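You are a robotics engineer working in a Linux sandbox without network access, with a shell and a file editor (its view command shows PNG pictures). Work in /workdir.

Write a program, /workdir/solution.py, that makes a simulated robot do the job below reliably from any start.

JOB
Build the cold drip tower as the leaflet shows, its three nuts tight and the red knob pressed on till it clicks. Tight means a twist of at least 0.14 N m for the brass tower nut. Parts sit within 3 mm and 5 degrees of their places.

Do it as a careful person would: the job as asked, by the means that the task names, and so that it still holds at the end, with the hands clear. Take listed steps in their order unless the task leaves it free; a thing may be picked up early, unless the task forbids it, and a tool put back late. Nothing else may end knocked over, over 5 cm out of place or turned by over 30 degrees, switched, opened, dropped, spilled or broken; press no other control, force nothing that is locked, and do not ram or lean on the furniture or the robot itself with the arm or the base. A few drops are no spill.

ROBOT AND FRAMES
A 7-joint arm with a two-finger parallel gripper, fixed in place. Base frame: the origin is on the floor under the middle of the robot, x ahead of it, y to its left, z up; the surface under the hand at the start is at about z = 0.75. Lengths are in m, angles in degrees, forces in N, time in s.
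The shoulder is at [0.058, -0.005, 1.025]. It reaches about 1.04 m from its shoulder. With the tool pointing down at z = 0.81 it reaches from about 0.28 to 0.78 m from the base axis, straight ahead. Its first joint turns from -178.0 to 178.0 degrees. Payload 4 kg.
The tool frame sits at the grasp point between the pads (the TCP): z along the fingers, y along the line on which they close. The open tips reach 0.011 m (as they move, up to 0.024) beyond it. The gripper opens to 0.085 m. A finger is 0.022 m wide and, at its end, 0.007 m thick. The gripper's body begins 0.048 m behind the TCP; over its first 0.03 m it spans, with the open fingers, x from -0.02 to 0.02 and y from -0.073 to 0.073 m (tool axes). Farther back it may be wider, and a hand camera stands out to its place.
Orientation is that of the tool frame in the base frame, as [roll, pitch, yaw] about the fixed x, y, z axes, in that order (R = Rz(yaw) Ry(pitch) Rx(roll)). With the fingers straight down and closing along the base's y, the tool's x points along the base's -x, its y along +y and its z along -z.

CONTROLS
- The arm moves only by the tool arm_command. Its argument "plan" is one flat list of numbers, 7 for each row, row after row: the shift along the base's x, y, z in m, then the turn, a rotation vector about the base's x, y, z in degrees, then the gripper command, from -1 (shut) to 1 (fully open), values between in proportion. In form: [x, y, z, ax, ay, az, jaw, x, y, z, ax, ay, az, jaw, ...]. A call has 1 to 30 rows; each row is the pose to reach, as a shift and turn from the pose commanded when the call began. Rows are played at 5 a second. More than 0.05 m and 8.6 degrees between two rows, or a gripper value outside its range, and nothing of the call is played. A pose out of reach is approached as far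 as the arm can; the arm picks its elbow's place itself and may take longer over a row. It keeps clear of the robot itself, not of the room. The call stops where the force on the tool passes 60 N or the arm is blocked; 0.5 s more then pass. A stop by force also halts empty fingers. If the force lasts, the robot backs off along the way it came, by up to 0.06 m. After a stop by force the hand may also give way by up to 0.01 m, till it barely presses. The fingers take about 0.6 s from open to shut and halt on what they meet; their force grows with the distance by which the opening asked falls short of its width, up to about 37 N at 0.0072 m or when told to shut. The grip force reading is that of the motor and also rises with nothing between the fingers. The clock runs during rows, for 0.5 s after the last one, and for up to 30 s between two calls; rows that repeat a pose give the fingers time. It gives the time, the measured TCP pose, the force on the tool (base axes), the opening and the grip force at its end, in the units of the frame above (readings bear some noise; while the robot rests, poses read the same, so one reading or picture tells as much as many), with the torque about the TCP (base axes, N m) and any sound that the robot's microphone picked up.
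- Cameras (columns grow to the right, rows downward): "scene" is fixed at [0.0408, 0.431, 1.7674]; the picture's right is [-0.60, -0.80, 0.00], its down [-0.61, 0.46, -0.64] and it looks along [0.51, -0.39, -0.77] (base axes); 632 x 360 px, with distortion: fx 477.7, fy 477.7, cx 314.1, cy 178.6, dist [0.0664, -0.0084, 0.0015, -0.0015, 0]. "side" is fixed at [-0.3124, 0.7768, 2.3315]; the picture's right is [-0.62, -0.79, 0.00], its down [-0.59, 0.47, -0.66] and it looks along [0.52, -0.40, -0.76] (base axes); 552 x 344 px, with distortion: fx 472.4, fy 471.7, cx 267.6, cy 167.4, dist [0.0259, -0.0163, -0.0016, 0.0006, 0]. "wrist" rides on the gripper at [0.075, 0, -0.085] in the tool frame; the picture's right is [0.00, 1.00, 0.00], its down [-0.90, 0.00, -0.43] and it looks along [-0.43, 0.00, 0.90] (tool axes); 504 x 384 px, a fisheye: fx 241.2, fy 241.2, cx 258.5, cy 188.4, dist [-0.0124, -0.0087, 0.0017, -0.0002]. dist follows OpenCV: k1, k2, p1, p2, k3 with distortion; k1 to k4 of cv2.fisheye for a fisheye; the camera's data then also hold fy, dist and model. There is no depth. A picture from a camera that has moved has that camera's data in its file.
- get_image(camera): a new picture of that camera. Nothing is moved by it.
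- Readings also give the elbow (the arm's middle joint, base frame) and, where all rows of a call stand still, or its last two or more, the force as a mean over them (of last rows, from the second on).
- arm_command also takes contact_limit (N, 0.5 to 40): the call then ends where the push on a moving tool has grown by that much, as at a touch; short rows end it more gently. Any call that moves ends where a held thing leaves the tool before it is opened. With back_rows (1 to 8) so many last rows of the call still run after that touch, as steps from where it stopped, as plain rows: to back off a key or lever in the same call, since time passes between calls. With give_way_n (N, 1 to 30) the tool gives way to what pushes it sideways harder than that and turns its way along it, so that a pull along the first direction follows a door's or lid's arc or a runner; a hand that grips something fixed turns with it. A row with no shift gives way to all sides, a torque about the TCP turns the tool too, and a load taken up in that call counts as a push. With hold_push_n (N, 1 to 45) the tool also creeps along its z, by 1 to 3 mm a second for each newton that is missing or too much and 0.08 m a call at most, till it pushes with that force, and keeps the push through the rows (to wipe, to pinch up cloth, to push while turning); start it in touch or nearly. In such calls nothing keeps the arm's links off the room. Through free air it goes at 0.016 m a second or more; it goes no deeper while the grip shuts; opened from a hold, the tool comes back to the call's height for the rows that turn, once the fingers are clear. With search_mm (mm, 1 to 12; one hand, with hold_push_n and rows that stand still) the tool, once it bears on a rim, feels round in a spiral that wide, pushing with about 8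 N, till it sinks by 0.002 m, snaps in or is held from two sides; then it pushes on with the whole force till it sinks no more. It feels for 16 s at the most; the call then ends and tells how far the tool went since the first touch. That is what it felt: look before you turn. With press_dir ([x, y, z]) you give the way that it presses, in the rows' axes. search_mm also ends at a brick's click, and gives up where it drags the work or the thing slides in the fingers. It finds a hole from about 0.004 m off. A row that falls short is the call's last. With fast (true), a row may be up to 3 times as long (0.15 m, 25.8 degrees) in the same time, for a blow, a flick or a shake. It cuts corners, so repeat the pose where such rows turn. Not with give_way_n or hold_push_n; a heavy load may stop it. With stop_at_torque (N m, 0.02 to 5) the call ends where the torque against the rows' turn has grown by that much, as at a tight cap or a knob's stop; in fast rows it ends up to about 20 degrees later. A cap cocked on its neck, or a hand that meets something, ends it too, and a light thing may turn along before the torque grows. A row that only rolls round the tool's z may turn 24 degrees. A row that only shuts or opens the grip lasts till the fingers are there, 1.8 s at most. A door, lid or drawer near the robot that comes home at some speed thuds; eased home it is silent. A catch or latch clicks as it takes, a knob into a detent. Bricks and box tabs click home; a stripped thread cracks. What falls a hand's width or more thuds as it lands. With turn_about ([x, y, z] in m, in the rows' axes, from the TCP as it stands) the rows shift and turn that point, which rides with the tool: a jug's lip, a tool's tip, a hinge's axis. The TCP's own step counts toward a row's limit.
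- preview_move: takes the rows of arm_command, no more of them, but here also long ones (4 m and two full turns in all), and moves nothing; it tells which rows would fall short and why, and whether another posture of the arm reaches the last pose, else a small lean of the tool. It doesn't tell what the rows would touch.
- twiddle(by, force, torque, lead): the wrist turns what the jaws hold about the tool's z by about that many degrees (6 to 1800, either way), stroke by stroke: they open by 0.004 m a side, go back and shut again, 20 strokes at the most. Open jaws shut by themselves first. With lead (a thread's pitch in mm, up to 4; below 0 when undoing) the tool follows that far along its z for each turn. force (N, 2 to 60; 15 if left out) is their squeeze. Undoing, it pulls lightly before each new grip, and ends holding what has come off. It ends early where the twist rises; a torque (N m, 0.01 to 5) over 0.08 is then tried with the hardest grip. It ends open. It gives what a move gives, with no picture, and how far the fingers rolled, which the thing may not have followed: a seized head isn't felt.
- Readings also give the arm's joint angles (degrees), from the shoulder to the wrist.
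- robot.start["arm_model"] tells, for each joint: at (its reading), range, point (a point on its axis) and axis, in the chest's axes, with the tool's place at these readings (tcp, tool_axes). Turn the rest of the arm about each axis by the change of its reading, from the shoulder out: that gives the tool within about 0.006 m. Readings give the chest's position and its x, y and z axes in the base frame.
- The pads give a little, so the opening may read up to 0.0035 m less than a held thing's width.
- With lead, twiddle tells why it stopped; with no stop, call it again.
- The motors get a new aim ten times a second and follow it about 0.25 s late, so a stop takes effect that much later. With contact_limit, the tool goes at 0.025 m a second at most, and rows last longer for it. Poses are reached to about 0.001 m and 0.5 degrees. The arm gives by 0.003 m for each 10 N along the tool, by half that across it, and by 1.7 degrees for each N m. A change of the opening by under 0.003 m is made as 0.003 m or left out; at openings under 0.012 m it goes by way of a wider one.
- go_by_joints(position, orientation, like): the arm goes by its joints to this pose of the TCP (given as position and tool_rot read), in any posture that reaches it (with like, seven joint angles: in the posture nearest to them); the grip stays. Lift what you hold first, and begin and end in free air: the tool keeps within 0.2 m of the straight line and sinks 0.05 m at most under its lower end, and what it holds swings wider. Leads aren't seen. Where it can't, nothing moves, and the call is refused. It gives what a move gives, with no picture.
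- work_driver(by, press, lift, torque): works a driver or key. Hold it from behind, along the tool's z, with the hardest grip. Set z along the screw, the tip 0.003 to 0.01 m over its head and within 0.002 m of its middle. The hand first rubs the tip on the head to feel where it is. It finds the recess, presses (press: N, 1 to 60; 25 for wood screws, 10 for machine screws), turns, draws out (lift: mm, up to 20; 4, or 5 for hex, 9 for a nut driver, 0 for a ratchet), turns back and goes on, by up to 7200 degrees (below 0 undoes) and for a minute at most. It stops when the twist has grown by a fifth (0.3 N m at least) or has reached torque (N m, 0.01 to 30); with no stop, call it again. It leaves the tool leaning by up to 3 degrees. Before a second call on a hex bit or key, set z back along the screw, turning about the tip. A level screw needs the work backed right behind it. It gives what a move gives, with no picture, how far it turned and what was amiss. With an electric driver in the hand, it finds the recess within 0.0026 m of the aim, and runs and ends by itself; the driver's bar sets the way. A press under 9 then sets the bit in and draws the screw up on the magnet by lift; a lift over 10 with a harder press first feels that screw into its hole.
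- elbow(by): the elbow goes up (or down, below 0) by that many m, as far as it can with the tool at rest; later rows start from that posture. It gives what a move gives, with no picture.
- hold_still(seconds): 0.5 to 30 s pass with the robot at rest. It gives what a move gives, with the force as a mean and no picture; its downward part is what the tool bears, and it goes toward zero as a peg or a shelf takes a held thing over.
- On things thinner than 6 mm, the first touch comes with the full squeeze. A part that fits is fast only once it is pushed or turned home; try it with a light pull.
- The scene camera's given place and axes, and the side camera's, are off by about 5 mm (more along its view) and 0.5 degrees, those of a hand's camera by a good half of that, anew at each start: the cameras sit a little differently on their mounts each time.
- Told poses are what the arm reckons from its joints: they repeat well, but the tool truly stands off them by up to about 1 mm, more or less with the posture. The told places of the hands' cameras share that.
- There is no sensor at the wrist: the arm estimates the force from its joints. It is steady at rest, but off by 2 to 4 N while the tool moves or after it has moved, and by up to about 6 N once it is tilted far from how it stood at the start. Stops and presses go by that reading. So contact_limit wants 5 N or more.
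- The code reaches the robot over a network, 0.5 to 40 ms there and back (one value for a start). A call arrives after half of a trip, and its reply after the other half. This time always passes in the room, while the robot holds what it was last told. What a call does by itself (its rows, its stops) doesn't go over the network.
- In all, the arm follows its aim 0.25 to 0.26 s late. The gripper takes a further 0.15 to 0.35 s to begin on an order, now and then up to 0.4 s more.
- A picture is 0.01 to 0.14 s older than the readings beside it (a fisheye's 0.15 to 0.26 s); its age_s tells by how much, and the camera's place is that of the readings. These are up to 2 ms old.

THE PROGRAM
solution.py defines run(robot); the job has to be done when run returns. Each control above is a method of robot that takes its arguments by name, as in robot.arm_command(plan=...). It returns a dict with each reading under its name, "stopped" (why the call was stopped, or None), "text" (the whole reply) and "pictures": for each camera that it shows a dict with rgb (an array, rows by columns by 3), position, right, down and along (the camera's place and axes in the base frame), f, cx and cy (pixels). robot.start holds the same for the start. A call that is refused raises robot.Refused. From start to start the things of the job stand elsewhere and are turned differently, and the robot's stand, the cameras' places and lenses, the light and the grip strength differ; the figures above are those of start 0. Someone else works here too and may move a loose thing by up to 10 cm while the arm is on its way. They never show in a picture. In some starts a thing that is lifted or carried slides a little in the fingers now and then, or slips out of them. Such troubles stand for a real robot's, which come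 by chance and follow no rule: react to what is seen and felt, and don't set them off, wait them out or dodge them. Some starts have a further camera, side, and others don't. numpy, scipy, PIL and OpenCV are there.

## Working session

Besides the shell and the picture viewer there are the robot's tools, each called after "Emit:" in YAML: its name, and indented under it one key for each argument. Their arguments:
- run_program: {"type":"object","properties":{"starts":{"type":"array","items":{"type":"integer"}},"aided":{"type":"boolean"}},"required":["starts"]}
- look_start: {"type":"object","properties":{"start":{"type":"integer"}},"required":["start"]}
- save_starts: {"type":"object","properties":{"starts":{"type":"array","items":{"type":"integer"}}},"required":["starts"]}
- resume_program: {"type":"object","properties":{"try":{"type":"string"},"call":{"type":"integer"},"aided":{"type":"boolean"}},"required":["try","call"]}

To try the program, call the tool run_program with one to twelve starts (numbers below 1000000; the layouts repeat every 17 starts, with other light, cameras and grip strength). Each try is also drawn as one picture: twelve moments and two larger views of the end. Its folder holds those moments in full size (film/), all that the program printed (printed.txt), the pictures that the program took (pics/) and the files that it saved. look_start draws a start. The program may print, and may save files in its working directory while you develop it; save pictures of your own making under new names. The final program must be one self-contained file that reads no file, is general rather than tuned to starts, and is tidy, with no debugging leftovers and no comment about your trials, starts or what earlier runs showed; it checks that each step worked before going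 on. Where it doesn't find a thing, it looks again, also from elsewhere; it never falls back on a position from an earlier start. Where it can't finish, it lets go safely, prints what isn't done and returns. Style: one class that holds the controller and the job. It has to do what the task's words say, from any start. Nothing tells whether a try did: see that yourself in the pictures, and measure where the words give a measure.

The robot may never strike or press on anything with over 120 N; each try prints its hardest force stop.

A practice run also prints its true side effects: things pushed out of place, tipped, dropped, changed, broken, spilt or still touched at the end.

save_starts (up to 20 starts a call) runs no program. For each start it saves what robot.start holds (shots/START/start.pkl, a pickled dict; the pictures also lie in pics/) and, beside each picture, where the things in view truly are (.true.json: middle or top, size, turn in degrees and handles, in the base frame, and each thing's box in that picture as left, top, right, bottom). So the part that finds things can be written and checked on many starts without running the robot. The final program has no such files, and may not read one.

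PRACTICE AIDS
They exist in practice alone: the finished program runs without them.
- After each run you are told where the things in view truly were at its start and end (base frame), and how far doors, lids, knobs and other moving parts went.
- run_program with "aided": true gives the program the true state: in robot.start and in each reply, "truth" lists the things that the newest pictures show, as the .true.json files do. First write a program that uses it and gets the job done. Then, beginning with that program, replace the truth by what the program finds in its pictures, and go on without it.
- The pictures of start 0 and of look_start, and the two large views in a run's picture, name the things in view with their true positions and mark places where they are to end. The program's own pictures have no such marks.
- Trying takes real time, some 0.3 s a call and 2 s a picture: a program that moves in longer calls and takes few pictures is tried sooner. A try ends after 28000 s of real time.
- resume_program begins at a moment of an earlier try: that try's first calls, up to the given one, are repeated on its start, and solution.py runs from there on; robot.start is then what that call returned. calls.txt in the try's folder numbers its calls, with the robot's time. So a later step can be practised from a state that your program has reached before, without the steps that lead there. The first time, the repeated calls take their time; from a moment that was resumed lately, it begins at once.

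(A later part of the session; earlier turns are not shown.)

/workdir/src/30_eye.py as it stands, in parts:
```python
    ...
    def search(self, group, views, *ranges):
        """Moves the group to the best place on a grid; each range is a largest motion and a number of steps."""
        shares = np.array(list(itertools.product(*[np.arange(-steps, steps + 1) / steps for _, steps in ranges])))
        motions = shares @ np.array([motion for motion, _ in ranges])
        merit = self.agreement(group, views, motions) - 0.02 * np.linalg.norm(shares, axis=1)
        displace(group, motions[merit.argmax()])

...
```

Emit:
run_program:
  starts: [18,19,20,22,24,29]
  aided: true

```text
start 18: the program ran to its end; ended at 1020 s after 698 calls; force stops 0; side effects: none; picture: runs/023_start18/film.png
truly, at the start (base frame, m): tower base middle [0.412, -0.451, 0.877], turned -137.0 degrees; wooden pillar middle [0.508, -0.149, 0.81], turned -154.0 degrees; wooden pillar middle [0.531, -0.195, 0.81], turned -154.0 degrees; wooden pillar middle [0.463, -0.17, 0.81], turned -154.0 degrees; ring shelf middle [0.648, -0.103, 0.756], turned 121.0 degrees; wooden pillar middle [0.486, -0.217, 0.81], turned -154.0 degrees; wooden pillar middle [0.418, -0.192, 0.81], turned -154.0 degrees; wooden pillar middle [0.441, -0.239, 0.81], turned -154.0 degrees; ring shelf middle [0.751, -0.413, 0.756], turned 118.0 degrees; banded carafe middle [0.591, -0.329, 0.785], turned -173.0 degrees; carafe funnel middle [0.103, -0.537, 0.758], turned 0.0 degrees; amber grounds glass middle [0.197, -0.344, 0.781], turned 110.0 degrees; steel filter middle [0.184, -0.805, 0.777], turned 146.0 degrees; spreader dish middle [0.236, -0.477, 0.757], turned -180.0 degrees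; blue water glass middle [-0.046, -0.575, 0.789], turned -129.0 degrees; valve needle middle [0.386, -0.236, 0.812], turned -154.0 degrees
truly, at the end (base frame, m): tower base middle [0.415, -0.445, 0.877], turned -140.0 degrees; wooden pillar middle [0.455, -0.493, 0.816], turned 151.0 degrees; wooden pillar middle [0.456, -0.493, 0.928], turned 160.0 degrees; wooden pillar middle [0.354, -0.456, 0.816], turned -118.0 degrees; ring shelf middle [0.42, -0.432, 0.872], turned -20.0 degrees; wooden pillar middle [0.354, -0.456, 0.928], turned 145.0 degrees; wooden pillar middle [0.436, -0.387, 0.816], turned -102.0 degrees; wooden pillar middle [0.436, -0.387, 0.928], turned 151.0 degrees; ring shelf middle [0.399, -0.448, 0.984], turned 100.0 degrees; banded carafe middle [0.415, -0.445, 0.801], turned 104.0 degrees; carafe funnel middle [0.415, -0.444, 0.837], turned -29.0 degrees; amber grounds glass middle [0.414, -0.447, 0.895], turned 125.0 degrees; steel filter middle [0.413, -0.448, 0.895], turned 137.0 degrees; spreader dish middle [0.414, -0.448, 0.93], turned -164.0 degrees; blue water glass middle [0.414, -0.445, 1.009], turned -79.0 degrees; valve needle middle [0.414, -0.446, 1.024], turned -170.0 degrees

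start 19: the program ran to its end; ended at 1336 s after 908 calls; force stops 0; side effects: none; picture: runs/023_start19/film.png
truly, at the start (base frame, m): tower base middle [0.747, 0.028, 0.877], turned -111.0 degrees; wooden pillar middle [0.487, 0.227, 0.81], turned -75.0 degrees; wooden pillar middle [0.537, 0.24, 0.81], turned -75.0 degrees; wooden pillar middle [0.5, 0.178, 0.81], turned -75.0 degrees; ring shelf middle [0.589, 0.353, 0.756], turned 4.0 degrees; wooden pillar middle [0.55, 0.192, 0.81], turned -75.0 degrees; wooden pillar middle [0.513, 0.13, 0.81], turned -75.0 degrees; wooden pillar middle [0.563, 0.143, 0.81], turned -75.0 degrees; ring shelf middle [0.833, 0.23, 0.756], turned 171.0 degrees; banded carafe middle [0.425, -0.127, 0.785], turned -84.0 degrees; carafe funnel middle [0.567, -0.035, 0.758], turned 65.0 degrees; amber grounds glass middle [0.722, -0.182, 0.781], turned 14.0 degrees; steel filter middle [0.454, -0.377, 0.777], turned -158.0 degrees; spreader dish middle [0.461, -0.461, 0.757], turned 90.0 degrees; blue water glass middle [0.674, -0.452, 0.789], turned -4.0 degrees; valve needle middle [0.55, 0.09, 0.812], turned -75.0 degrees
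truly, at the end (base frame, m): tower base middle [0.629, -0.039, 0.877], turned -116.0 degrees; wooden pillar middle [0.685, -0.065, 0.816], turned -21.0 degrees; wooden pillar middle [0.578, -0.073, 0.816], turned -156.0 degrees; ring shelf middle [0.629, -0.023, 0.872], turned 4.0 degrees; wooden pillar middle [0.624, 0.024, 0.928], turned -107.0 degrees; wooden pillar middle [0.625, 0.024, 0.816], turned -138.0 degrees; wooden pillar middle [0.685, -0.065, 0.928], turned -118.0 degrees; ring shelf middle [0.617, -0.047, 0.984], turned 125.0 degrees; banded carafe middle [0.631, -0.037, 0.801], turned -30.0 degrees; carafe funnel middle [0.631, -0.037, 0.837], turned 103.0 degrees; amber grounds glass middle [0.629, -0.039, 0.895], turned -31.0 degrees; steel filter middle [0.629, -0.039, 0.895], turned -138.0 degrees; spreader dish middle [0.63, -0.038, 0.93], turned 174.0 degrees; blue water glass middle [0.674, -0.452, 0.789], turned -4.0 degrees; valve needle middle [0.549, 0.091, 0.812], turned -75.0 degrees; wooden lid middle [0.669, -0.331, 0.758], turned 119.0 degrees
Trying again: stopped in row 30: the held thing left the tool; the commanded pose is now the measured one
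Trying again: the nut is not between the fingers
Trying again: the nut is not between the fingers
Trying again: the nut is not between the fingers
Trying again: the nut is not between the fingers
Trying again: the nut is not between the fingers
Trying again: the nut is not between the fingers
Stopped: a step failed again and again. Not done: nut, blue glass, needle, lid, knob.

start 20: the program ran to its end; ended at 1024 s after 726 calls; force stops 0; side effects: none; picture: runs/023_start20/film.png
truly, at the start (base frame, m): tower base middle [0.478, -0.418, 0.877], turned -127.0 degrees; wooden pillar middle [0.569, -0.108, 0.81], turned -172.0 degrees; wooden pillar middle [0.576, -0.159, 0.81], turned -172.0 degrees; wooden pillar middle [0.519, -0.114, 0.81], turned -172.0 degrees; ring shelf middle [0.808, -0.222, 0.756], turned -49.0 degrees; wooden pillar middle [0.526, -0.166, 0.81], turned -172.0 degrees; wooden pillar middle [0.47, -0.121, 0.81], turned -172.0 degrees; wooden pillar middle [0.477, -0.173, 0.81], turned -172.0 degrees; ring shelf middle [0.686, -0.351, 0.756], turned 118.0 degrees; banded carafe middle [0.31, -0.245, 0.785], turned 167.0 degrees; carafe funnel middle [0.221, -0.337, 0.758], turned 75.0 degrees; amber grounds glass middle [0.237, -0.584, 0.781], turned 2.0 degrees; steel filter middle [0.322, -0.627, 0.777], turned 22.0 degrees; spreader dish middle [0.155, -0.636, 0.757], turned -134.0 degrees; blue water glass middle [0.188, -0.818, 0.789], turned 36.0 degrees; valve needle middle [0.426, -0.153, 0.812], turned -172.0 degrees
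truly, at the end (base frame, m): tower base middle [0.477, -0.401, 0.877], turned -124.0 degrees; wooden pillar middle [0.482, -0.339, 0.816], turned -157.0 degrees; wooden pillar middle [0.422, -0.428, 0.928], turned 156.0 degrees; wooden pillar middle [0.421, -0.428, 0.816], turned -151.0 degrees; ring shelf middle [0.491, -0.41, 0.984], turned -124.0 degrees; wooden pillar middle [0.529, -0.435, 0.928], turned 159.0 degrees; wooden pillar middle [0.529, -0.435, 0.816], turned 131.0 degrees; wooden pillar middle [0.481, -0.339, 0.928], turned -151.0 degrees; ring shelf middle [0.478, -0.386, 0.872], turned -4.0 degrees; banded carafe middle [0.479, -0.403, 0.801], turned 122.0 degrees; carafe funnel middle [0.479, -0.403, 0.837], turned 43.0 degrees; amber grounds glass middle [0.477, -0.402, 0.895], turned 39.0 degrees; steel filter middle [0.477, -0.402, 0.895], turned 53.0 degrees; spreader dish middle [0.477, -0.402, 0.93], turned -158.0 degrees; blue water glass middle [0.479, -0.401, 1.009], turned 72.0 degrees; valve needle middle [0.479, -0.402, 1.024], turned 169.0 degrees
Trying again: the dish is no longer where it was seen

start 22: the program ran to its end; ended at 991 s after 719 calls; force stops 0; side effects: none; picture: runs/023_start22/film.png
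truly, at the start (base frame, m): tower base middle [0.414, -0.426, 0.877], turned 52.0 degrees; wooden pillar middle [0.54, -0.136, 0.81], turned -129.0 degrees; wooden pillar middle [0.58, -0.169, 0.81], turned -129.0 degrees; wooden pillar middle [0.508, -0.175, 0.81], turned -129.0 degrees; ring shelf middle [0.733, -0.22, 0.756], turned -42.0 degrees; wooden pillar middle [0.549, -0.207, 0.81], turned -129.0 degrees; wooden pillar middle [0.477, -0.213, 0.81], turned -129.0 degrees; wooden pillar middle [0.517, -0.246, 0.81], turned -129.0 degrees; ring shelf middle [0.659, -0.419, 0.756], turned -133.0 degrees; banded carafe middle [0.266, -0.485, 0.785], turned 23.0 degrees; carafe funnel middle [0.204, -0.742, 0.758], turned 161.0 degrees; amber grounds glass middle [0.195, -0.616, 0.781], turned 6.0 degrees; steel filter middle [0.048, -0.533, 0.777], turned -138.0 degrees; spreader dish middle [0.342, -0.614, 0.757], turned -4.0 degrees; blue water glass middle [0.111, -0.848, 0.789], turned 102.0 degrees; valve needle middle [0.467, -0.267, 0.812], turned -129.0 degrees
truly, at the end (base frame, m): tower base middle [0.415, -0.426, 0.877], turned 52.0 degrees; wooden pillar middle [0.406, -0.488, 0.816], turned -102.0 degrees; wooden pillar middle [0.366, -0.387, 0.816], turned -112.0 degrees; wooden pillar middle [0.473, -0.403, 0.816], turned -152.0 degrees; ring shelf middle [0.429, -0.421, 0.872], turned -68.0 degrees; wooden pillar middle [0.473, -0.403, 0.928], turned -155.0 degrees; wooden pillar middle [0.366, -0.388, 0.928], turned -153.0 degrees; wooden pillar middle [0.406, -0.487, 0.928], turned -164.0 degrees; ring shelf middle [0.413, -0.443, 0.984], turned 172.0 degrees; banded carafe middle [0.416, -0.427, 0.801], turned 49.0 degrees;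 carafe funnel middle [0.416, -0.427, 0.837], turned -158.0 degrees; amber grounds glass middle [0.415, -0.428, 0.895], turned -7.0 degrees; steel filter middle [0.416, -0.427, 0.895], turned -86.0 degrees; spreader dish middle [0.415, -0.428, 0.93], turned 8.0 degrees; blue water glass middle [0.415, -0.428, 1.009], turned 140.0 degrees; wooden lid middle [0.416, -0.428, 1.05], turned -85.0 degrees

start 24: the program ran to its end; ended at 1775 s after 995 calls; force stops 0; side effects: drip nut1 is still touched; picture: runs/023_start24/film.png
truly, at the start (base frame, m): tower base middle [0.609, -0.391, 0.877], turned -42.0 degrees; wooden pillar middle [0.529, -0.09, 0.81], turned -157.0 degrees; wooden pillar middle [0.55, -0.138, 0.81], turned -157.0 degrees; wooden pillar middle [0.483, -0.11, 0.81], turned -157.0 degrees; ring shelf middle [0.607, -0.004, 0.756], turned -35.0 degrees; wooden pillar middle [0.504, -0.158, 0.81], turned -157.0 degrees; wooden pillar middle [0.437, -0.129, 0.81], turned -157.0 degrees; wooden pillar middle [0.457, -0.177, 0.81], turned -157.0 degrees; ring shelf middle [0.757, -0.223, 0.756], turned -116.0 degrees; banded carafe middle [0.343, -0.389, 0.785], turned 117.0 degrees; carafe funnel middle [0.153, -0.613, 0.758], turned -10.0 degrees; amber grounds glass middle [0.029, -0.549, 0.781], turned 117.0 degrees; steel filter middle [0.289, -0.503, 0.777], turned -89.0 degrees; spreader dish middle [0.147, -0.408, 0.757], turned -104.0 degrees; blue water glass middle [0.076, -0.723, 0.789], turned -135.0 degrees; valve needle middle [0.403, -0.172, 0.812], turned -157.0 degrees
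truly, at the end (base frame, m): tower base middle [0.538, -0.364, 0.877], turned -48.0 degrees; wooden pillar middle [0.479, -0.345, 0.816], turned -125.0 degrees; wooden pillar middle [0.55, -0.425, 0.928], turned 148.0 degrees; wooden pillar middle [0.584, -0.323, 0.816], turned -169.0 degrees; ring shelf middle [0.55, -0.354, 0.872], turned -48.0 degrees; wooden pillar middle [0.584, -0.323, 0.928], turned -139.0 degrees; wooden pillar middle [0.55, -0.425, 0.816], turned -90.0 degrees; wooden pillar middle [0.479, -0.344, 0.928], turned 155.0 degrees; ring shelf middle [0.541, -0.38, 0.984], turned -168.0 degrees; banded carafe middle [0.539, -0.363, 0.801], turned 169.0 degrees; carafe funnel middle [0.539, -0.363, 0.837], turned 84.0 degrees; amber grounds glass middle [0.522, -0.384, 0.909], turned 168.0 degrees; steel filter middle [0.522, -0.385, 0.909], turned -2.0 degrees; spreader dish middle [0.521, -0.385, 0.944], turned -57.0 degrees; blue water glass middle [0.076, -0.723, 0.789], turned -135.0 degrees; valve needle middle [0.403, -0.171, 0.812], turned -157.0 degrees
Trying again: stopped in row 16: the held thing left the tool; the commanded pose is now the measured one
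Trying again: the tower is no longer where it was seen
Trying again: stopped in row 7: the held thing left the tool; the commanded pose is now the measured one
Trying again: the nut does not go into its place
Trying again: the nut does not go into its place
Trying again: the nut does not go into its place
Trying again: the nut does not go into its place
Stopped: a step failed again and again. Not done: nut, nut, nut, blue glass, needle, lid, knob.

start 29: the program ran to its end; ended at 1738 s after 1153 calls; force stops 0; side effects: none; picture: runs/023_start29/film.png
truly, at the start (base frame, m): tower base middle [0.647, -0.388, 0.877], turned 50.0 degrees; wooden pillar middle [0.608, -0.171, 0.81], turned -138.0 degrees; wooden pillar middle [0.643, -0.21, 0.81], turned -138.0 degrees; wooden pillar middle [0.571, -0.205, 0.81], turned -138.0 degrees; ring shelf middle [0.476, -0.034, 0.756], turned 45.0 degrees; wooden pillar middle [0.605, -0.243, 0.81], turned -138.0 degrees; wooden pillar middle [0.534, -0.238, 0.81], turned -138.0 degrees; wooden pillar middle [0.568, -0.277, 0.81], turned -138.0 degrees; ring shelf middle [0.776, -0.108, 0.756], turned -14.0 degrees; banded carafe middle [0.357, -0.505, 0.785], turned 86.0 degrees; carafe funnel middle [0.342, -0.3, 0.758], turned 44.0 degrees; amber grounds glass middle [0.118, -0.357, 0.781], turned 130.0 degrees; steel filter middle [0.288, -0.574, 0.777], turned -110.0 degrees; spreader dish middle [0.128, -0.549, 0.757], turned -50.0 degrees; blue water glass middle [0.209, -0.764, 0.789], turned -91.0 degrees; valve needle middle [0.515, -0.289, 0.812], turned -138.0 degrees
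truly, at the end (base frame, m): tower base middle [0.468, -0.424, 0.877], turned 8.0 degrees; wooden pillar middle [0.459, -0.362, 0.816], turned -177.0 degrees; wooden pillar middle [0.459, -0.362, 0.928], turned -154.0 degrees; wooden pillar middle [0.419, -0.463, 0.816], turned -139.0 degrees; ring shelf middle [0.466, -0.409, 0.872], turned 9.0 degrees; wooden pillar middle [0.419, -0.462, 0.928], turned -164.0 degrees; wooden pillar middle [0.526, -0.446, 0.816], turned 148.0 degrees; wooden pillar middle [0.526, -0.447, 0.928], turned -156.0 degrees; ring shelf middle [0.483, -0.43, 0.984], turned -112.0 degrees; banded carafe middle [0.468, -0.426, 0.801], turned 72.0 degrees; carafe funnel middle [0.468, -0.426, 0.837], turned 6.0 degrees; amber grounds glass middle [0.468, -0.425, 0.895], turned -163.0 degrees; steel filter middle [0.468, -0.424, 0.895], turned -60.0 degrees; spreader dish middle [0.469, -0.425, 0.93], turned 27.0 degrees; blue water glass middle [0.468, -0.424, 1.009], turned -57.0 degrees; valve needle middle [0.469, -0.424, 1.024], turned -146.0 degrees
Trying again: the filter could not be put down
Trying again: the filter could not be put down
Trying again: stopped in row 1: the held thing left the tool; the commanded pose is now the measured one
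Trying again: stopped in row 29: the held thing left the tool; the commanded pose is now the measured one
Trying again: the fingers did not close on the carafe
Trying again: the fingers did not close on the carafe
```

```bash
cd /workdir; tail -qn1 runs/023_start*/dev.txt; cut -c1-190 runs/023_start18/dev.txt | head -150
```

```text
1020 END real 1322
1336 END real 1384
1024 END real 1246
 991 END real 1314
1775 END real 4799
1738 END real 1898
   0 SURVEY from #1
  22       by joints True [ 65.   5.  50.   1.  20.  -4. -23.]
  53       by joints True [-49.  -5. -64.  -1.  23.  -4. -21.]
  71       by joints True [ 27.  -7.  43.   1. -27.  -5.  24.]
  78    mount [3.2 3.  1.2 2.1 0.4 0.3] base 0.572 pill 0.71 pill 0.68 pill 0.65 pill 0.64 pill 0.64 pill 0.63 need 0.44 shel 0.87 shel 0.86 cara 0.59 funn 0.88 dish 0.92 lid 0.52 ambe 0.60 
  78 PICK carafe [ 589.9 -327.9] lean -5 gap 12.0 [-32.  55.  -0.  52.   0.  78.   2.] real 83 call 58
 100    #18 confirm carafe 1 agree 0.55 moved [ 1.6 -1.5] -0.0 TRUE-EST [-0.6  0.4  0. ] tilt 0
 105    #19 confirm carafe 1 agree 0.47 moved [ 0.1 -0.1] -0.0 TRUE-EST [-0.6  0.6  0. ] tilt 0
 110       gripped TRUE-EST [-0.2  0.   0. ] tilt 0 traced 158 grip-plan [-0.4  0.1 -0.2]
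 111       #21 lifted agree 0.65 TRUE-EST [-0.1  0.   0.4] tilt 0
 117    #22 sight agree 0.80 base agree 0.80 moved [-0.1 -0.2] off base [0. 0.] TRUE-EST [ 0.1 -0.1  0. ] tilt 0 yaw -0.6
 117       in hand agree 0.57>0.67 moved [ 0.2 -0.4 -0.2] turn(tool) [ 0.  -0.1  0. ] w64.0 TRUE-EST [0.3 0.9 0.2] tilt 0
 124       down to [-0.6 -0.1 96.9]
 130       down to [ 1.2 -0.2  0.2]
 130    sink True off [ 1.2 -0.2  0.2] F [0.6 1.6 7.5]
 138    #23 confirm base 2 agree 0.73 moved [-0.4  0.2] -0.2 TRUE-EST [ 0.5 -0.4  0. ] tilt 0 yaw -0.3
 138       part carafe agree 0.76 moved [ 0. -0.] TRUE-EST [1.5 0.7 0. ] tilt 0
 138 PICK funnel [ 103.  -537.4] lean -5 gap 12.0 [-86.  47.  -0.  79.   0.  60.   0.] real 123 call 87
 148    #24 confirm funnel 1 agree 0.82 moved [-0.6  0.8] 0.0 TRUE-EST [ 0.6 -0.4 -0.5] tilt 0
 152    #25 confirm funnel 1 agree 0.77 moved [-0.1  0.1] -0.0 TRUE-EST [ 0.7 -0.5 -0.5] tilt 0
 157       gripped TRUE-EST [ 0.3 -0.4  0.5] tilt 0 traced 46 grip-plan [ 0.4  0.5 -0.2]
 158       #27 lifted agree 0.76 TRUE-EST [ 0.9 -0.6  0.1] tilt 0
 164    #28 sight agree 0.68 carafe agree 0.66 moved [0.1 0.1] off base [ 0.  -0.1] TRUE-EST [1.4 0.6 0. ] tilt 0
 164       in hand agree 0.63>0.67 moved [0.2 0.1 0.3] turn(tool) [-0.   0.2 -0. ] w55.7 TRUE-EST [ 0.1 -0.8 -0.1] tilt 0
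 171       down to [-0.   0.1 34. ]
 174       > stopped in row 12: TOUCH foot [ 412.3 -451.2  833.1] F [0.  0.1 3.8] w55.7
 175       > stopped in row 4: TOUCH foot [ 410.9 -451.   833. ] F [0.9 1.4 3. ] w55.7
 193       > the tool went since the first touch: [0.0024, 0.0058, -0.0029] foot [ 413.  -444.8  830. ] F [-2.5 -3.5 11. ] w55.7
 194       down to [1.  3.8 0. ]
 194    sink True off [1.  3.8 0. ] F [-3.  -3.2 17.5]
 203    #29 confirm base 3 agree 0.74 moved [-0.3  0.2] -0.1 TRUE-EST [ 0.6 -0.7  0. ] tilt 0 yaw -0.2
 203       part funnel agree 0.79 moved [0.5 1.5] TRUE-EST [ 0.1 -0.1 -0.5] tilt 0
 203 PICK pillar [ 508.  -148.6] lean 58 gap 12.0 [  16.   36.   -1.  121. -100.  -60.   26.] real 184 call 119
 216    #30 confirm pillar 1 agree 0.67 moved [0.6 0.8] 0.0 TRUE-EST [-0.5 -1.2  0. ] tilt 0
 221    #31 confirm pillar 1 agree 0.68 moved [ 0.  -0.4] 0.0 TRUE-EST [-0.5 -0.8  0. ] tilt 0
 226       gripped TRUE-EST [ 0.2 -0.8  0. ] tilt 0 traced 43 grip-plan [ 0.6  0.3 -0. ]
 227       #33 lifted agree 0.76 TRUE-EST [-0.1 -0.3 -0.1] tilt 0
 234    #34 sight agree 0.51 base agree 0.49 moved [ 0.7 -0.7] off base [0. 0.] TRUE-EST [-0.  0.  0.] tilt 0 yaw -0.2
 234       in hand agree 0.76>0.76 moved [ 0.2  0.1 -0.1] turn(tool) [-0. -0.  0.] w17.6 TRUE-EST [-0.3 -0.8  0.3] tilt 1
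 237       down to [ -0.8  -0.6 243. ]
 240       > stopped in row 10: TOUCH foot [ 454.5 -495.8  989.3] F [-1.6  2.   0.8] w17.6
 246       down to [ 0.1  0.5 73.7]
 251       > stopped in row 20: TOUCH foot [ 455.2 -496.1  765.8] F [-0.5  1.2  1.6] w17.6
 251    sink True off [ 0.7  0.1 -0.2] F [-0.5  1.2  1.6]
 270       by joints True [-26.  -5. -49.  -1.  24.  -4. -18.]
 271    #35 confirm base 4 agree 0.72 moved [-0.4  0.3] 0.1 TRUE-EST [ 0.4 -0.3  0. ] tilt 0 yaw -0.3
 271       part pillar agree 0.48 moved [ 0.8 -0. ] TRUE-EST [-0.8 -0.1  0. ] tilt 0
 271 PICK pillar [ 463.1 -170.3] lean 58 gap 12.0 [ 15.  34.  -0. 130. -95. -58.  19.] real 241 call 154
 282    #36 confirm pillar 1 agree 0.69 moved [0.1 0.7] 0.0 TRUE-EST [-0.2 -0.4  0. ] tilt 0
 287    #37 confirm pillar 1 agree 0.71 moved [-0.4 -0. ] 0.0 TRUE-EST [ 0.2 -0.4  0. ] tilt 0
 291       gripped TRUE-EST [-0. -0.  0.] tilt 0 traced 44 grip-plan [-0.2  0.   0.1]
 292       #39 lifted agree 0.74 TRUE-EST [-0.4  0.2  0. ] tilt 0
 303    #40 sight agree 0.47 base agree 0.46 moved [-0.1 -0.1] off base [0. 0.] TRUE-EST [ 0.5 -0.2  0. ] tilt 0 yaw 0.1
 303       in hand agree 0.65>0.68 moved [-0.  -0.1 -0.3] turn(tool) [ 0.   0.2 -0. ] w17.6 TRUE-EST [0.7 0.1 0.5] tilt 0
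 304       down to [ -0.4   0.6 243. ]
 307       > stopped in row 11: TOUCH foot [ 351.9 -464.9  989.6] F [2.  0.5 2.3] w17.6
 308       > stopped in row 3: TOUCH foot [ 351.5 -464.7  989. ] F [0.9 0.6 0.8] w17.6
 327       down to [-0.4 -0.4  2.3]
 328       down to [ 0.4 -0.4 -0.6]
 328    sink True off [ 0.4 -0.4 -0.6] F [-1.2 -0.8  3.7]
 343    #41 confirm base 5 agree 0.69 moved [-0.2  0.3] 0.2 TRUE-EST [ 0.7 -0.5  0. ] tilt 0 yaw -0.1
 343       part pillar agree 0.51 moved [ 0.5 -0.2] TRUE-EST [ 0.5 -0.4  0. ] tilt 0
 343 PICK pillar [ 418.1 -192.1] lean 58 gap 12.0 [ 14.  32.   1. 139. -89. -57.  11.] real 307 call 189
 354    #42 confirm pillar 1 agree 0.68 moved [0.2 0.4] 0.0 TRUE-EST [-0.4 -0.4  0. ] tilt 0
 358    #43 confirm pillar 1 agree 0.71 moved [-0.6 -0.2] 0.0 TRUE-EST [ 0.2 -0.2  0. ] tilt 0
 362       gripped TRUE-EST [ 0.5 -0.3  0. ] tilt 0 traced 39 grip-plan [ 0.1 -0.1 -0.3]
 363       #45 lifted agree 0.76 TRUE-EST [-0.1 -0.3 -0.4] tilt 0
 376    #46 sight agree 0.36 base agree 0.45 moved [-0.2  0.1] off base [0. 0.] TRUE-EST [ 0.9 -0.6  0. ] tilt 0 yaw -0.2
 376       in hand agree 0.60>0.70 moved [ 0.1 -0.1 -0.4] turn(tool) [-0.   0.3  0. ] w17.3 TRUE-EST [ 0.2  0.2 -0.1] tilt 0
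 378       down to [  0.7   0.4 243.2]
 384       down to [  0.2  -0.5 113.7]
 391       > stopped in row 28: TOUCH foot [ 429.3 -391.4  765.1] F [1.  0.8 2.3] w17.3
 391    sink True off [ 0.2 -0.4 -0.9] F [1.  0.8 2.3]
 404       by joints True [ 28. -12.  62.   1. -35.  -7.  25.]
 405    #47 confirm base 6 agree 0.66 moved [ 0.1 -0. ] 0.0 TRUE-EST [ 0.7 -0.6  0. ] tilt 0 yaw -0.2
 405       part pillar agree 0.40 moved [ 0.5 -0.4] TRUE-EST [0.3 0.5 0. ] tilt 0
 405 PICK shelf [660.9 -95.1] lean 0 gap 12.0 [-7. 49. -0. 74.  0. 57. 50.] real 361 call 223
 414    #48 confirm shelf 1 agree 0.88 moved [-0.1 -0. ] -0.0 TRUE-EST [0.5 0.1 0. ] tilt 0 yaw -0.3
 417    #49 confirm shelf 1 agree 0.86 moved [ 0.1 -0.2] 0.0 TRUE-EST [0.4 0.3 0. ] tilt 0 yaw -0.3
 422       gripped TRUE-EST [0.1 1.2 0. ] tilt 0 yaw -0.1 traced 137 grip-plan [-0.3 -0.4 -0.4]
 423       #51 lifted agree 0.82 TRUE-EST [-0.2  0.7  0.6] tilt 0 yaw -0.2
 432    #52 sight agree 0.60 base agree 0.56 moved [ 0.1 -0.1] off base [0. 0.] TRUE-EST [ 0.6 -0.5  0. ] tilt 0 yaw -0.2
 432       in hand agree 0.82>0.83 moved [ 0.1 -0.3  0.2] turn(tool) [-0.1 -0.1 -0.2] w22.1 TRUE-EST [-0.  -0.3 -0.1] tilt 0 yaw -0.5
 434       down to [  0.3  -0.3 143.5]
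 440       down to [-0.7  0.1 14. ]
 443       > stopped in row 8: TOUCH foot [ 411.9 -451.1  866.3] F [ 0.5 -1.3  1.9] w22.1
 443    sink True off [ 0.5 -0.6  0.3] F [ 0.5 -1.3  1.9]
 450    #53 confirm base 7 agree 0.67 moved [ 1.  -0.7] -0.1 TRUE-EST [-0.4  0.2  0. ] tilt 0 yaw -0.1
 450       part shelf agree 0.85 moved [ 0.1 -0.1] TRUE-EST [-0.1 -0.4  0. ] tilt 0 yaw -0.2
 450 PICK amber glass [ 196.8 -344.3] lean 0 gap 12.0 [-69.  24.  -0. 116.   0.  40.  -2.] real 398 call 254
 456    #54 confirm amber glass 1 agree 0.64 moved [-0.3  0.6] 0.0 TRUE-EST [ 0.5 -0.3  0. ] tilt 0
 460    #55 confirm amber glass 1 agree 0.54 moved [-0.  -0.1] 0.0 TRUE-EST [ 0.5 -0.2  0. ] tilt 0
 465       gripped TRUE-EST [ 0.8 -0.4  0. ] tilt 0 traced 118 grip-plan [ 0.1  0.2 -0.4]
 466       #57 lifted agree 0.58 TRUE-EST [ 0.1 -1.2  0.2] tilt 0
 472    #58 sight agree 0.73 shelf agree 0.88 moved [ 0.1 -0.2] off base [ 0.2 -0.2] TRUE-EST [-0.2 -0.2  0. ] tilt 0 yaw -0.2
 472       in hand agree 0.18>0.24 moved [ 0.3 -0.5 -0.2] turn(tool) [-0.   0.4 -0. ] w54.4 TRUE-EST [ 0.4 -0.8 -3.1] tilt 1
 478       down to [-0.2 -0.5 19. ]
 480       > stopped in row 7: TOUCH foot [ 413.  -451.3  876.8] F [-0.6 -0.7  2. ] w54.4
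 482       > stopped in row 4: TOUCH foot [ 412.9 -451.7  876.8] F [-0.3  0.6  1.8] w54.4
 490       > the tool went since the first touch: [-0.0033, -0.0014, -0.0095] | stopped in row 5: it sank and bears again, or is held from two sides foot [ 409.8 -452.3  867.3] F [0.8 0.3 3.
 491       > stopped in row 4: TOUCH foot [ 410.  -452.2  867.2] F [ 0.5 -0.1  4. ] w54.4
 491    sink True off [-2.7 -0.6  3.2] F [ 0.5 -0.1  4. ]
 496    #59 confirm base 8 agree 0.65 moved [-0.9  0.8] 0.1 TRUE-EST [ 0.4 -0.3  0. ] tilt 0 yaw -0.1
 496       part amber glass agree 0.69 moved [-0.5 -1.3] TRUE-EST [-0.3 -0.8  0. ] tilt 0
 496 PICK filter [ 185.2 -803.9] lean 30 gap 12.0 [-82.  58.   0.  54.  -1.  38.   2.] real 460 call 285
 504    #60 confirm filter 1 agree 0.57 moved [-0.4 -0.1] -0.0 TRUE-EST [-0.8 -1.   0. ] tilt 0
 508    #61 confirm filter 1 agree 0.63 moved [-0.8  0.1] -0.0 TRUE-EST [-0.  -1.1  0. ] tilt 0
 512       gripped TRUE-EST [-0.1 -0.7  0. ] tilt 0 traced 42 grip-plan [-0.6 -0.4 -0.2]
 513       #63 lifted agree 0.38 TRUE-EST [-0.8 -0.7 -0.2] tilt 0
 517       in hand agree 0.41>0.42 moved [-0.  -0.1  0. ] turn(tool) [ 0.   0.1 -0. ] w11.5 TRUE-EST [-0.2 -0.6 -0.4] tilt 0
 522       down to [-0.2  0.3  4.9]
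 524       > stopped in row 5: TOUCH foot [ 142.4 -575.   750.1] F [ 0.2 -0.6  1.4] w11.5
 524    sink True off [ 0.4 -1.   0.1] F [ 0.2 -0.6  1.4]
 528    #65 confirm filter 1 agree 0.60 moved [-0.5 -0.7] -0.0 TRUE-EST [ 0.5 -0.3  0. ] tilt 0
 528 PICK filter [ 141.5 -574.7] lean -0 gap 12.0 [-82.  46.  -0.  72.   0.  62.   2.] real 481 call 312
 534    #66 confirm filter 1 agree 0.58 moved [ 0.4 -0.8] -0.0 TRUE-EST [0.1 0.5 0. ] tilt 0
 537    #67 confirm filter 1 agree 0.65 moved [0.  0.1] -0.0 TRUE-EST [0.1 0.4 0. ] tilt 0
 542       gripped TRUE-EST [-0.1  0.   0. ] tilt 0 traced 59 grip-plan [ 1.  -0.3  0.5]
 543       #69 lifted agree 0.41 TRUE-EST [-0.3 -0.3 -0.3] tilt 0
 549    #70 sight agree 0.62 amber glass agree 0.58 moved [ 0.2 -0.5] off base [-0.3 -1.5] TRUE-EST [-0.5 -0.3  0. ] tilt 0
 549       in hand agree 0.63>0.63 moved [ 0.   0.  -0.1] turn(tool) [-0.  -0.1  0. ] w11.5 TRUE-EST [-0.3 -0.3 -0.4] tilt 0
 554       down to [ 0.5  0.4 62.3]
 558       down to [-0.4 -0.9 -0.1]
 558    sink True off [-0.4 -0.9 -0.1] F [-0.9 -0.6  7.7]
 564    #71 confirm base 9 agree 0.68 moved [-0.5  0.3] 0.3 TRUE-EST [ 0.7 -0.   0. ] tilt 0 yaw -0.3
 564       part filter agree 0.79 moved [-0.2 -1. ] TRUE-EST [-0.8 -0.6  0. ] tilt 0
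 564 PICK dish [ 236.5 -477. ] lean 0 gap 12.0 [-70.  41.  -0.  91.   0.  47.  -0.] real 520 call 340
 572    #72 confirm dish 1 agree 0.85 moved [-0.2  0.2] 0.0 TRUE-EST [-0.3 -0.3 -0.2] tilt 0
 575    #73 confirm dish 1 agree 0.85 moved [-0.4  0.4] 0.0 TRUE-EST [ 0.1 -0.6 -0.2] tilt 0
 580       gripped TRUE-EST [ 0.9 -0.9 -0.2] tilt 0 traced 43 grip-plan [ 0.2  0.2 -0.4]
 581       #75 lifted agree 0.61 TRUE-EST [ 0.1 -1.1  0. ] tilt 0
 586    #76 sight agree 0.62 amber glass agree 0.59 moved [-0.2  0.1] off base [-0.5 -1.4] TRUE-EST [ 0.2 -0.6  0. ] tilt 0
 586       in hand agree 0.57>0.58 moved [-0.1 -0.   0. ] turn(tool) [-0. -0. -0.] w58.9 TRUE-EST [ 0.7 -0.8 -0.3] tilt 0
 592       down to [-0.4 -0.1  7.8]
 593       down to [-0.2 -0.4 -0.3]
 593    sink True off [-0.2 -0.4 -0.3] F [-1.3  0.   7.5]
 599    #77 confirm base 10 agree 0.67 moved [ 0.2 -0.2] 0.1 TRUE-EST [0.5 0.2 0. ] tilt 0 yaw -0.3
 599       part dish agree 0.75 moved [-0.4 -0.1] TRUE-EST [ 0.4 -0.3 -0.2] tilt 0
 599 PICK pillar [ 530.6 -195.4] lean 25 gap 12.0 [-20.  22.  10. 113. -29.  24.  42.] real 559 call 368
 606    #78 confirm pillar 1 agree 0.82 moved [-0.2  0.2] -0.0 TRUE-EST [0.6 0.2 0. ] tilt 0
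 610    #79 confirm pillar 1 agree 0.85 moved [-0.3 -0.1] -0.0 TRUE-EST [0.9 0.3 0. ] tilt 0
 614       gripped TRUE-EST [0.6 0.3 0. ] tilt 0 traced 46 grip-plan [-0.1  0.1 -0.6]
 615       #81 lifted agree 0.80 TRUE-EST [ 1.   0.4 -0.3] tilt 0
 620    #82 sight agree 0.75 base agree 0.59 moved [ 0.2 -0.2] off base [0. 0.] TRUE-EST [0.3 0.4 0. ] tilt 0 yaw -0.3
 620       in hand agree 0.69>0.70 moved [-0.1  0.2 -0. ] turn(tool) [-0.  -0.1  0. ] w17.6 TRUE-EST [ 0.4 -0.4 -0.2] tilt 0
 622       down to [  0.5   0.6 131. ]
 624       > stopped in row 7: TOUCH foot [ 453.5 -497.2 1004. ] F [-1.1 -2.2  0.9] w17.6
 630       down to [ 0.8  0.5 -0.3]
 630    sink True off [ 0.8  0.5 -0.3] F [ 0.8 -1.5  1.6]
 636    #83 confirm base 11 agree 0.66 moved [-0.4  0.2] 0.0 TRUE-EST [0.6 0.2 0. ] tilt 0 yaw -0.3
```

```bash
cd /workdir && cat > dev/odd.py <<'E'
"""prints only the remarkable lines of dev.txt"""
import sys,re
for r in sys.argv[1:]:
    print('=====',r); head=None
    for l in open('/workdir/runs/%s/dev.txt'%r):
        l=l.rstrip(); odd=False
        if ' PICK ' in l: head=l[:48]; continue
        if any(k in l for k in('MISHAP','SURVEY','DRAG','Traceback','Error','END','heard','sink False','went since','reach','limit','blocked','NOTE','twist')): odd=True
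        m=re.search(r'TRUE-EST \[([^\]]*)\] tilt (\d+)',l)
        if m and (max(abs(float(x)) for x in m[1].split())>2 or int(m[2])>1): odd=True
        m=re.search(r'agree (-?[\d.]+)',l)
        if m and float(m[1])<.35: odd=True
        m=re.search(r'sink True off \[([^\]]*)\]',l)
        if m and max(abs(float(x)) for x in m[1].split())>2.5: odd=True
        if odd:
            if head: print(head); head=None
            print(re.sub(' +',' ',l).replace('the tool went since the first touch','went').replace('it sank and bears again, or is held from two sides','SANK').replace('TRUE-EST','T-E').replace('the commanded pose is now the measured one','')[:170])
E
python3 dev/odd.py 023_start18 023_start19 023_start20 023_start22
```

```text
===== 023_start18
 0 SURVEY from #1
 138 PICK funnel [ 103.  -537.4] lean -5 gap 12.
 193 > went: [0.0024, 0.0058, -0.0029] foot [ 413. -444.8 830. ] F [-2.5 -3.5 11. ] w55.7
 194 sink True off [1. 3.8 0. ] F [-3. -3.2 17.5]
 450 PICK amber glass [ 196.8 -344.3] lean 0 gap
 472 in hand agree 0.18>0.24 moved [ 0.3 -0.5 -0.2] turn(tool) [-0. 0.4 -0. ] w54.4 T-E [ 0.4 -0.8 -3.1] tilt 1
 490 > went: [-0.0033, -0.0014, -0.0095] | stopped in row 5: SANK foot [ 409.8 -452.3 867.3] F [0.8 0.3 3.5] w54.4
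 491 sink True off [-2.7 -0.6 3.2] F [ 0.5 -0.1 4. ]
 636 PICK pillar [ 485.6 -217.2] lean 25 gap 12.
 660 in hand agree 0.28>0.31 moved [ 0.2 -0.3 0. ] turn(tool) [ 0. 0.3 -0. ] w16.8 T-E [0.4 0.4 0.9] tilt 1
 676 > went: [-0.0006, 0.0005, -0.0665] foot [ 351.5 -465.7 922.6] F [-0.9 -1.1 0.7] w16.3
 725 PICK shelf [ 764.8 -405.8] lean 25 gap 12.0
 741 #99 lifted agree 0.35 T-E [-2.1 0.9 0.7] tilt 0 yaw -3.8
 748 in hand agree 0.32>0.31 moved [-0.1 0.1 0.1] turn(tool) [-0. -0.1 0. ] w20.0 T-E [-1.7 2.5 0.3] tilt 0 yaw -3.3
 759 > went: [-0.0006, 0.0025, -0.0069] | stopped in row 5: SANK foot [ 410.8 -451.6 999.4] F [-1. 1. 1.9] w20.0
 771 > went: [0.0059, 0.0033, -0.0104] | stopped in row 5: SANK foot [ 417.4 -448.3 988.4] F [ 0.2 -2.1 1.3] w20.0
 775 sink True off [5.5 2.4 3.4] F [1.2 0.3 2.4]
 810 PICK nut [ 367.9 -578.5] lean 0 gap 12.0 [-
 840 part nut agree 0.33 moved [ 0.7 -0. ]
 840 PICK nut [ 265.  -658.2] lean 0 gap 12.0 [-
 872 part nut agree 0.25 moved [-0.3 -0.4]
 982 PICK knob [ 307.5 -570.1] lean 0 gap 12.0 [
1014 > heard: snap | 'snap' foot [ 414.3 -446. 1062.5] F [-0.9 -1.2 24.2] w19.5
1020 END real 1322
===== 023_start19
 0 SURVEY from #1
  81 PICK funnel [567.7 -34.7] lean 0 gap 12.0 [
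 132 DRAG [-131.4 -72.3 0. ] gap 12.0
 159 MISHAP stopped in row 30: the held thing left the tool; 
 162 SURVEY from #25
 218 DRAG [-39.6 -21.4 0. ] gap 12.0
 410 PICK pillar [513.7 130.7] lean 58 gap 12.0 
 462 > went: [0.0004, -0.0005, -0.0802] foot [622.1 24.3 909.5] F [0.2 0.3 1. ] w16.4
 549 PICK shelf [591.1 338.2] lean 0 gap 12.0 [2
 588 > went: [-0.0004, 0.0, -0.0799] foot [629.4 -37.8 908.2] F [-0.1 -0.5 0. ] w21.6
 598 PICK amber glass [ 722.8 -181.2] lean 0 gap
 645 > went: [-0.0029, -0.0004, -0.0099] | stopped in row 5: SANK foot [627.9 -38.5 864.1] F [-1.7 0. 0.6] w56.0
 726 PICK pillar [563.8 144.1] lean 25 gap 12.0 
 757 > went: [0.0002, -0.0008, -0.0138] | stopped in row 5: SANK foot [686.5 -65.5 989.5] F [-1.1 -0.8 0. ] w16.8
 879 PICK nut [ 435.  -261.7] lean 0 gap 12.0 [-
 912 > went: [-0.0014, -0.0015, -0.0082] | stopped in row 5: SANK foot [685.2 -65.7 996.1] F [-0.9 0. 0.2] w20.4
 918 PICK nut [ 592.8 -195. ] lean 0 gap 12.0 [-
 949 part nut agree 0.33 moved [ 0.2 -0.8]
 949 PICK nut [ 609.8 -452.5] lean 0 gap 12.0 [-
 956 #131 confirm nut 1 agree 0.28 moved [-1. -0.5] 0.0
 960 #132 confirm nut 1 agree 0.17 moved [-0.3 0.2] 0.0
 960 MISHAP the nut is not between the fingers
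 963 SURVEY from #133
1021 PICK nut [ 610.  -453.4] lean 0 gap 12.0 [-
1034 #146 confirm nut 1 agree 0.29 moved [-1.2 -0.3] 0.0
1038 #147 confirm nut 1 agree 0.13 moved [1. 0.] -0.0
1038 MISHAP the nut is not between the fingers
1041 SURVEY from #148
1096 PICK nut [ 610.4 -453.2] lean 0 gap 12.0 [-
1109 #162 confirm nut 1 agree 0.29 moved [-1.4 -0.2] 0.0
1113 #163 confirm nut 1 agree 0.13 moved [-0.2 -0.1] -0.0
1113 MISHAP the nut is not between the fingers
1116 SURVEY from #164
1168 PICK nut [ 609.4 -453.6] lean 0 gap 12.0 [-
1181 #177 confirm nut 1 agree 0.32 moved [-0.3 0.1] -0.0
1184 #178 confirm nut 1 agree 0.14 moved [ 0.1 -0.2] 0.0
1184 MISHAP the nut is not between the fingers
1187 SURVEY from #179
1244 PICK nut [ 609.6 -454.2] lean 0 gap 12.0 [-
1257 #193 confirm nut 1 agree 0.34 moved [-0.2 0.1] -0.0
1260 #194 confirm nut 1 agree 0.16 moved [ 0.5 -0.2] -0.0
1260 MISHAP the nut is not between the fingers
1264 SURVEY from #195
1318 PICK nut [ 609.9 -453.5] lean 0 gap 12.0 [-
1330 #209 confirm nut 1 agree 0.29 moved [-0.7 0.1] -0.0
1334 #210 confirm nut 1 agree 0.16 moved [0. 0.2] 0.0
1334 MISHAP the nut is not between the fingers
1336 END real 1384
===== 023_start20
 0 SURVEY from #1
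 81 DRAG [-2.8 44.9 0. ] gap 12.0
 178 PICK funnel [ 221.  -337.1] lean -5 gap 12.
 228 > went: [0.0039, 0.0003, -0.0052] foot [ 480.5 -400.1 827.9] F [-4.7 3.5 7.9] w54.4
 229 sink True off [ 2.8 0.4 -1. ] F [-5.1 5.3 12.8]
 454 PICK amber glass [ 237.8 -584. ] lean 0 gap
 496 > went: [-0.0042, 0.0002, -0.0096] | stopped in row 5: SANK foot [ 474.6 -401.2 864.1] F [0.2 0.3 2.3] w54.4
 497 sink True off [-3.4 -0. 0.1] F [-0.9 0.3 8.4]
 540 PICK dish [ 156.1 -636.4] lean 0 gap 12.0 [
 549 #68 confirm dish 1 agree 0.05 moved [-4.4 -2.1] 0.0 T-E [39.3 46.5 -0.2] tilt 0
 549 MISHAP the dish is no longer where it was seen
 551 SURVEY from #69
 812 PICK nut [ 129.3 -581.5] lean 0 gap 12.0 [-
 844 part nut agree 0.32 moved [-0.2 0.5]
 844 PICK nut [ 362.3 -357.9] lean 0 gap 11.5 [-
 878 > went: [0.0, 0.0004, -0.0073] | stopped in row 5: SANK foot [ 481.4 -338.8 995.7] F [-1. 0. 0.2] w21.6
 987 PICK knob [ 340.5 -521.2] lean 0 gap 12.0 [
1008 in hand agree 0.33>0.34 moved [-0. 0. 0.1] turn(tool) [-0. -0. 0.] w19.2
1017 > heard: snap | 'snap' foot [ 478.7 -402.4 1060.4] F [-0.9 0.3 24.3] w19.2
1024 END real 1246
===== 023_start22
 0 SURVEY from #1
 215 PICK pillar [ 540.1 -135.9] lean 58 gap 12.
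 261 > went: [-0.001, -0.0008, -0.0798] foot [ 404.5 -487.3 909.8] F [ 0.1 -2.3 2.7] w17.8
 425 PICK amber glass [ 194.1 -615.3] lean 0 gap
 466 > went: [-0.003, -0.0002, -0.0098] | stopped in row 5: SANK foot [ 411.8 -427.3 864.6] F [-0.6 2.9 2.3] w55.5
 797 PICK nut [ 210.4 -559.9] lean -0 gap 12.0 [
 824 > went: [-0.0006, 0.0009, -0.0078] | stopped in row 5: SANK foot [ 365.3 -388. 995.6] F [-0.1 -0.8 0.1] w21.8
 829 part nut agree 0.29 moved [-0.1 0.5]
 829 PICK blue glass [ 110.9 -849. ] lean 30 gap
 881 > went: [0.0001, -0.0004, -0.0001] foot [ 414.5 -428.3 969.5] F [-0.4 -1.7 7.7] w63.6
 955 PICK knob [ 293.1 -561.1] lean 0 gap 12.0 [
 976 in hand agree 0.30>0.30 moved [0. 0.1 0.1] turn(tool) [-0. -0. 0.] w19.2
 985 > heard: snap | 'snap' foot [ 415.8 -427.9 1063.1] F [-1.3 -0.1 24.9] w19.2
 991 END real 1314
```

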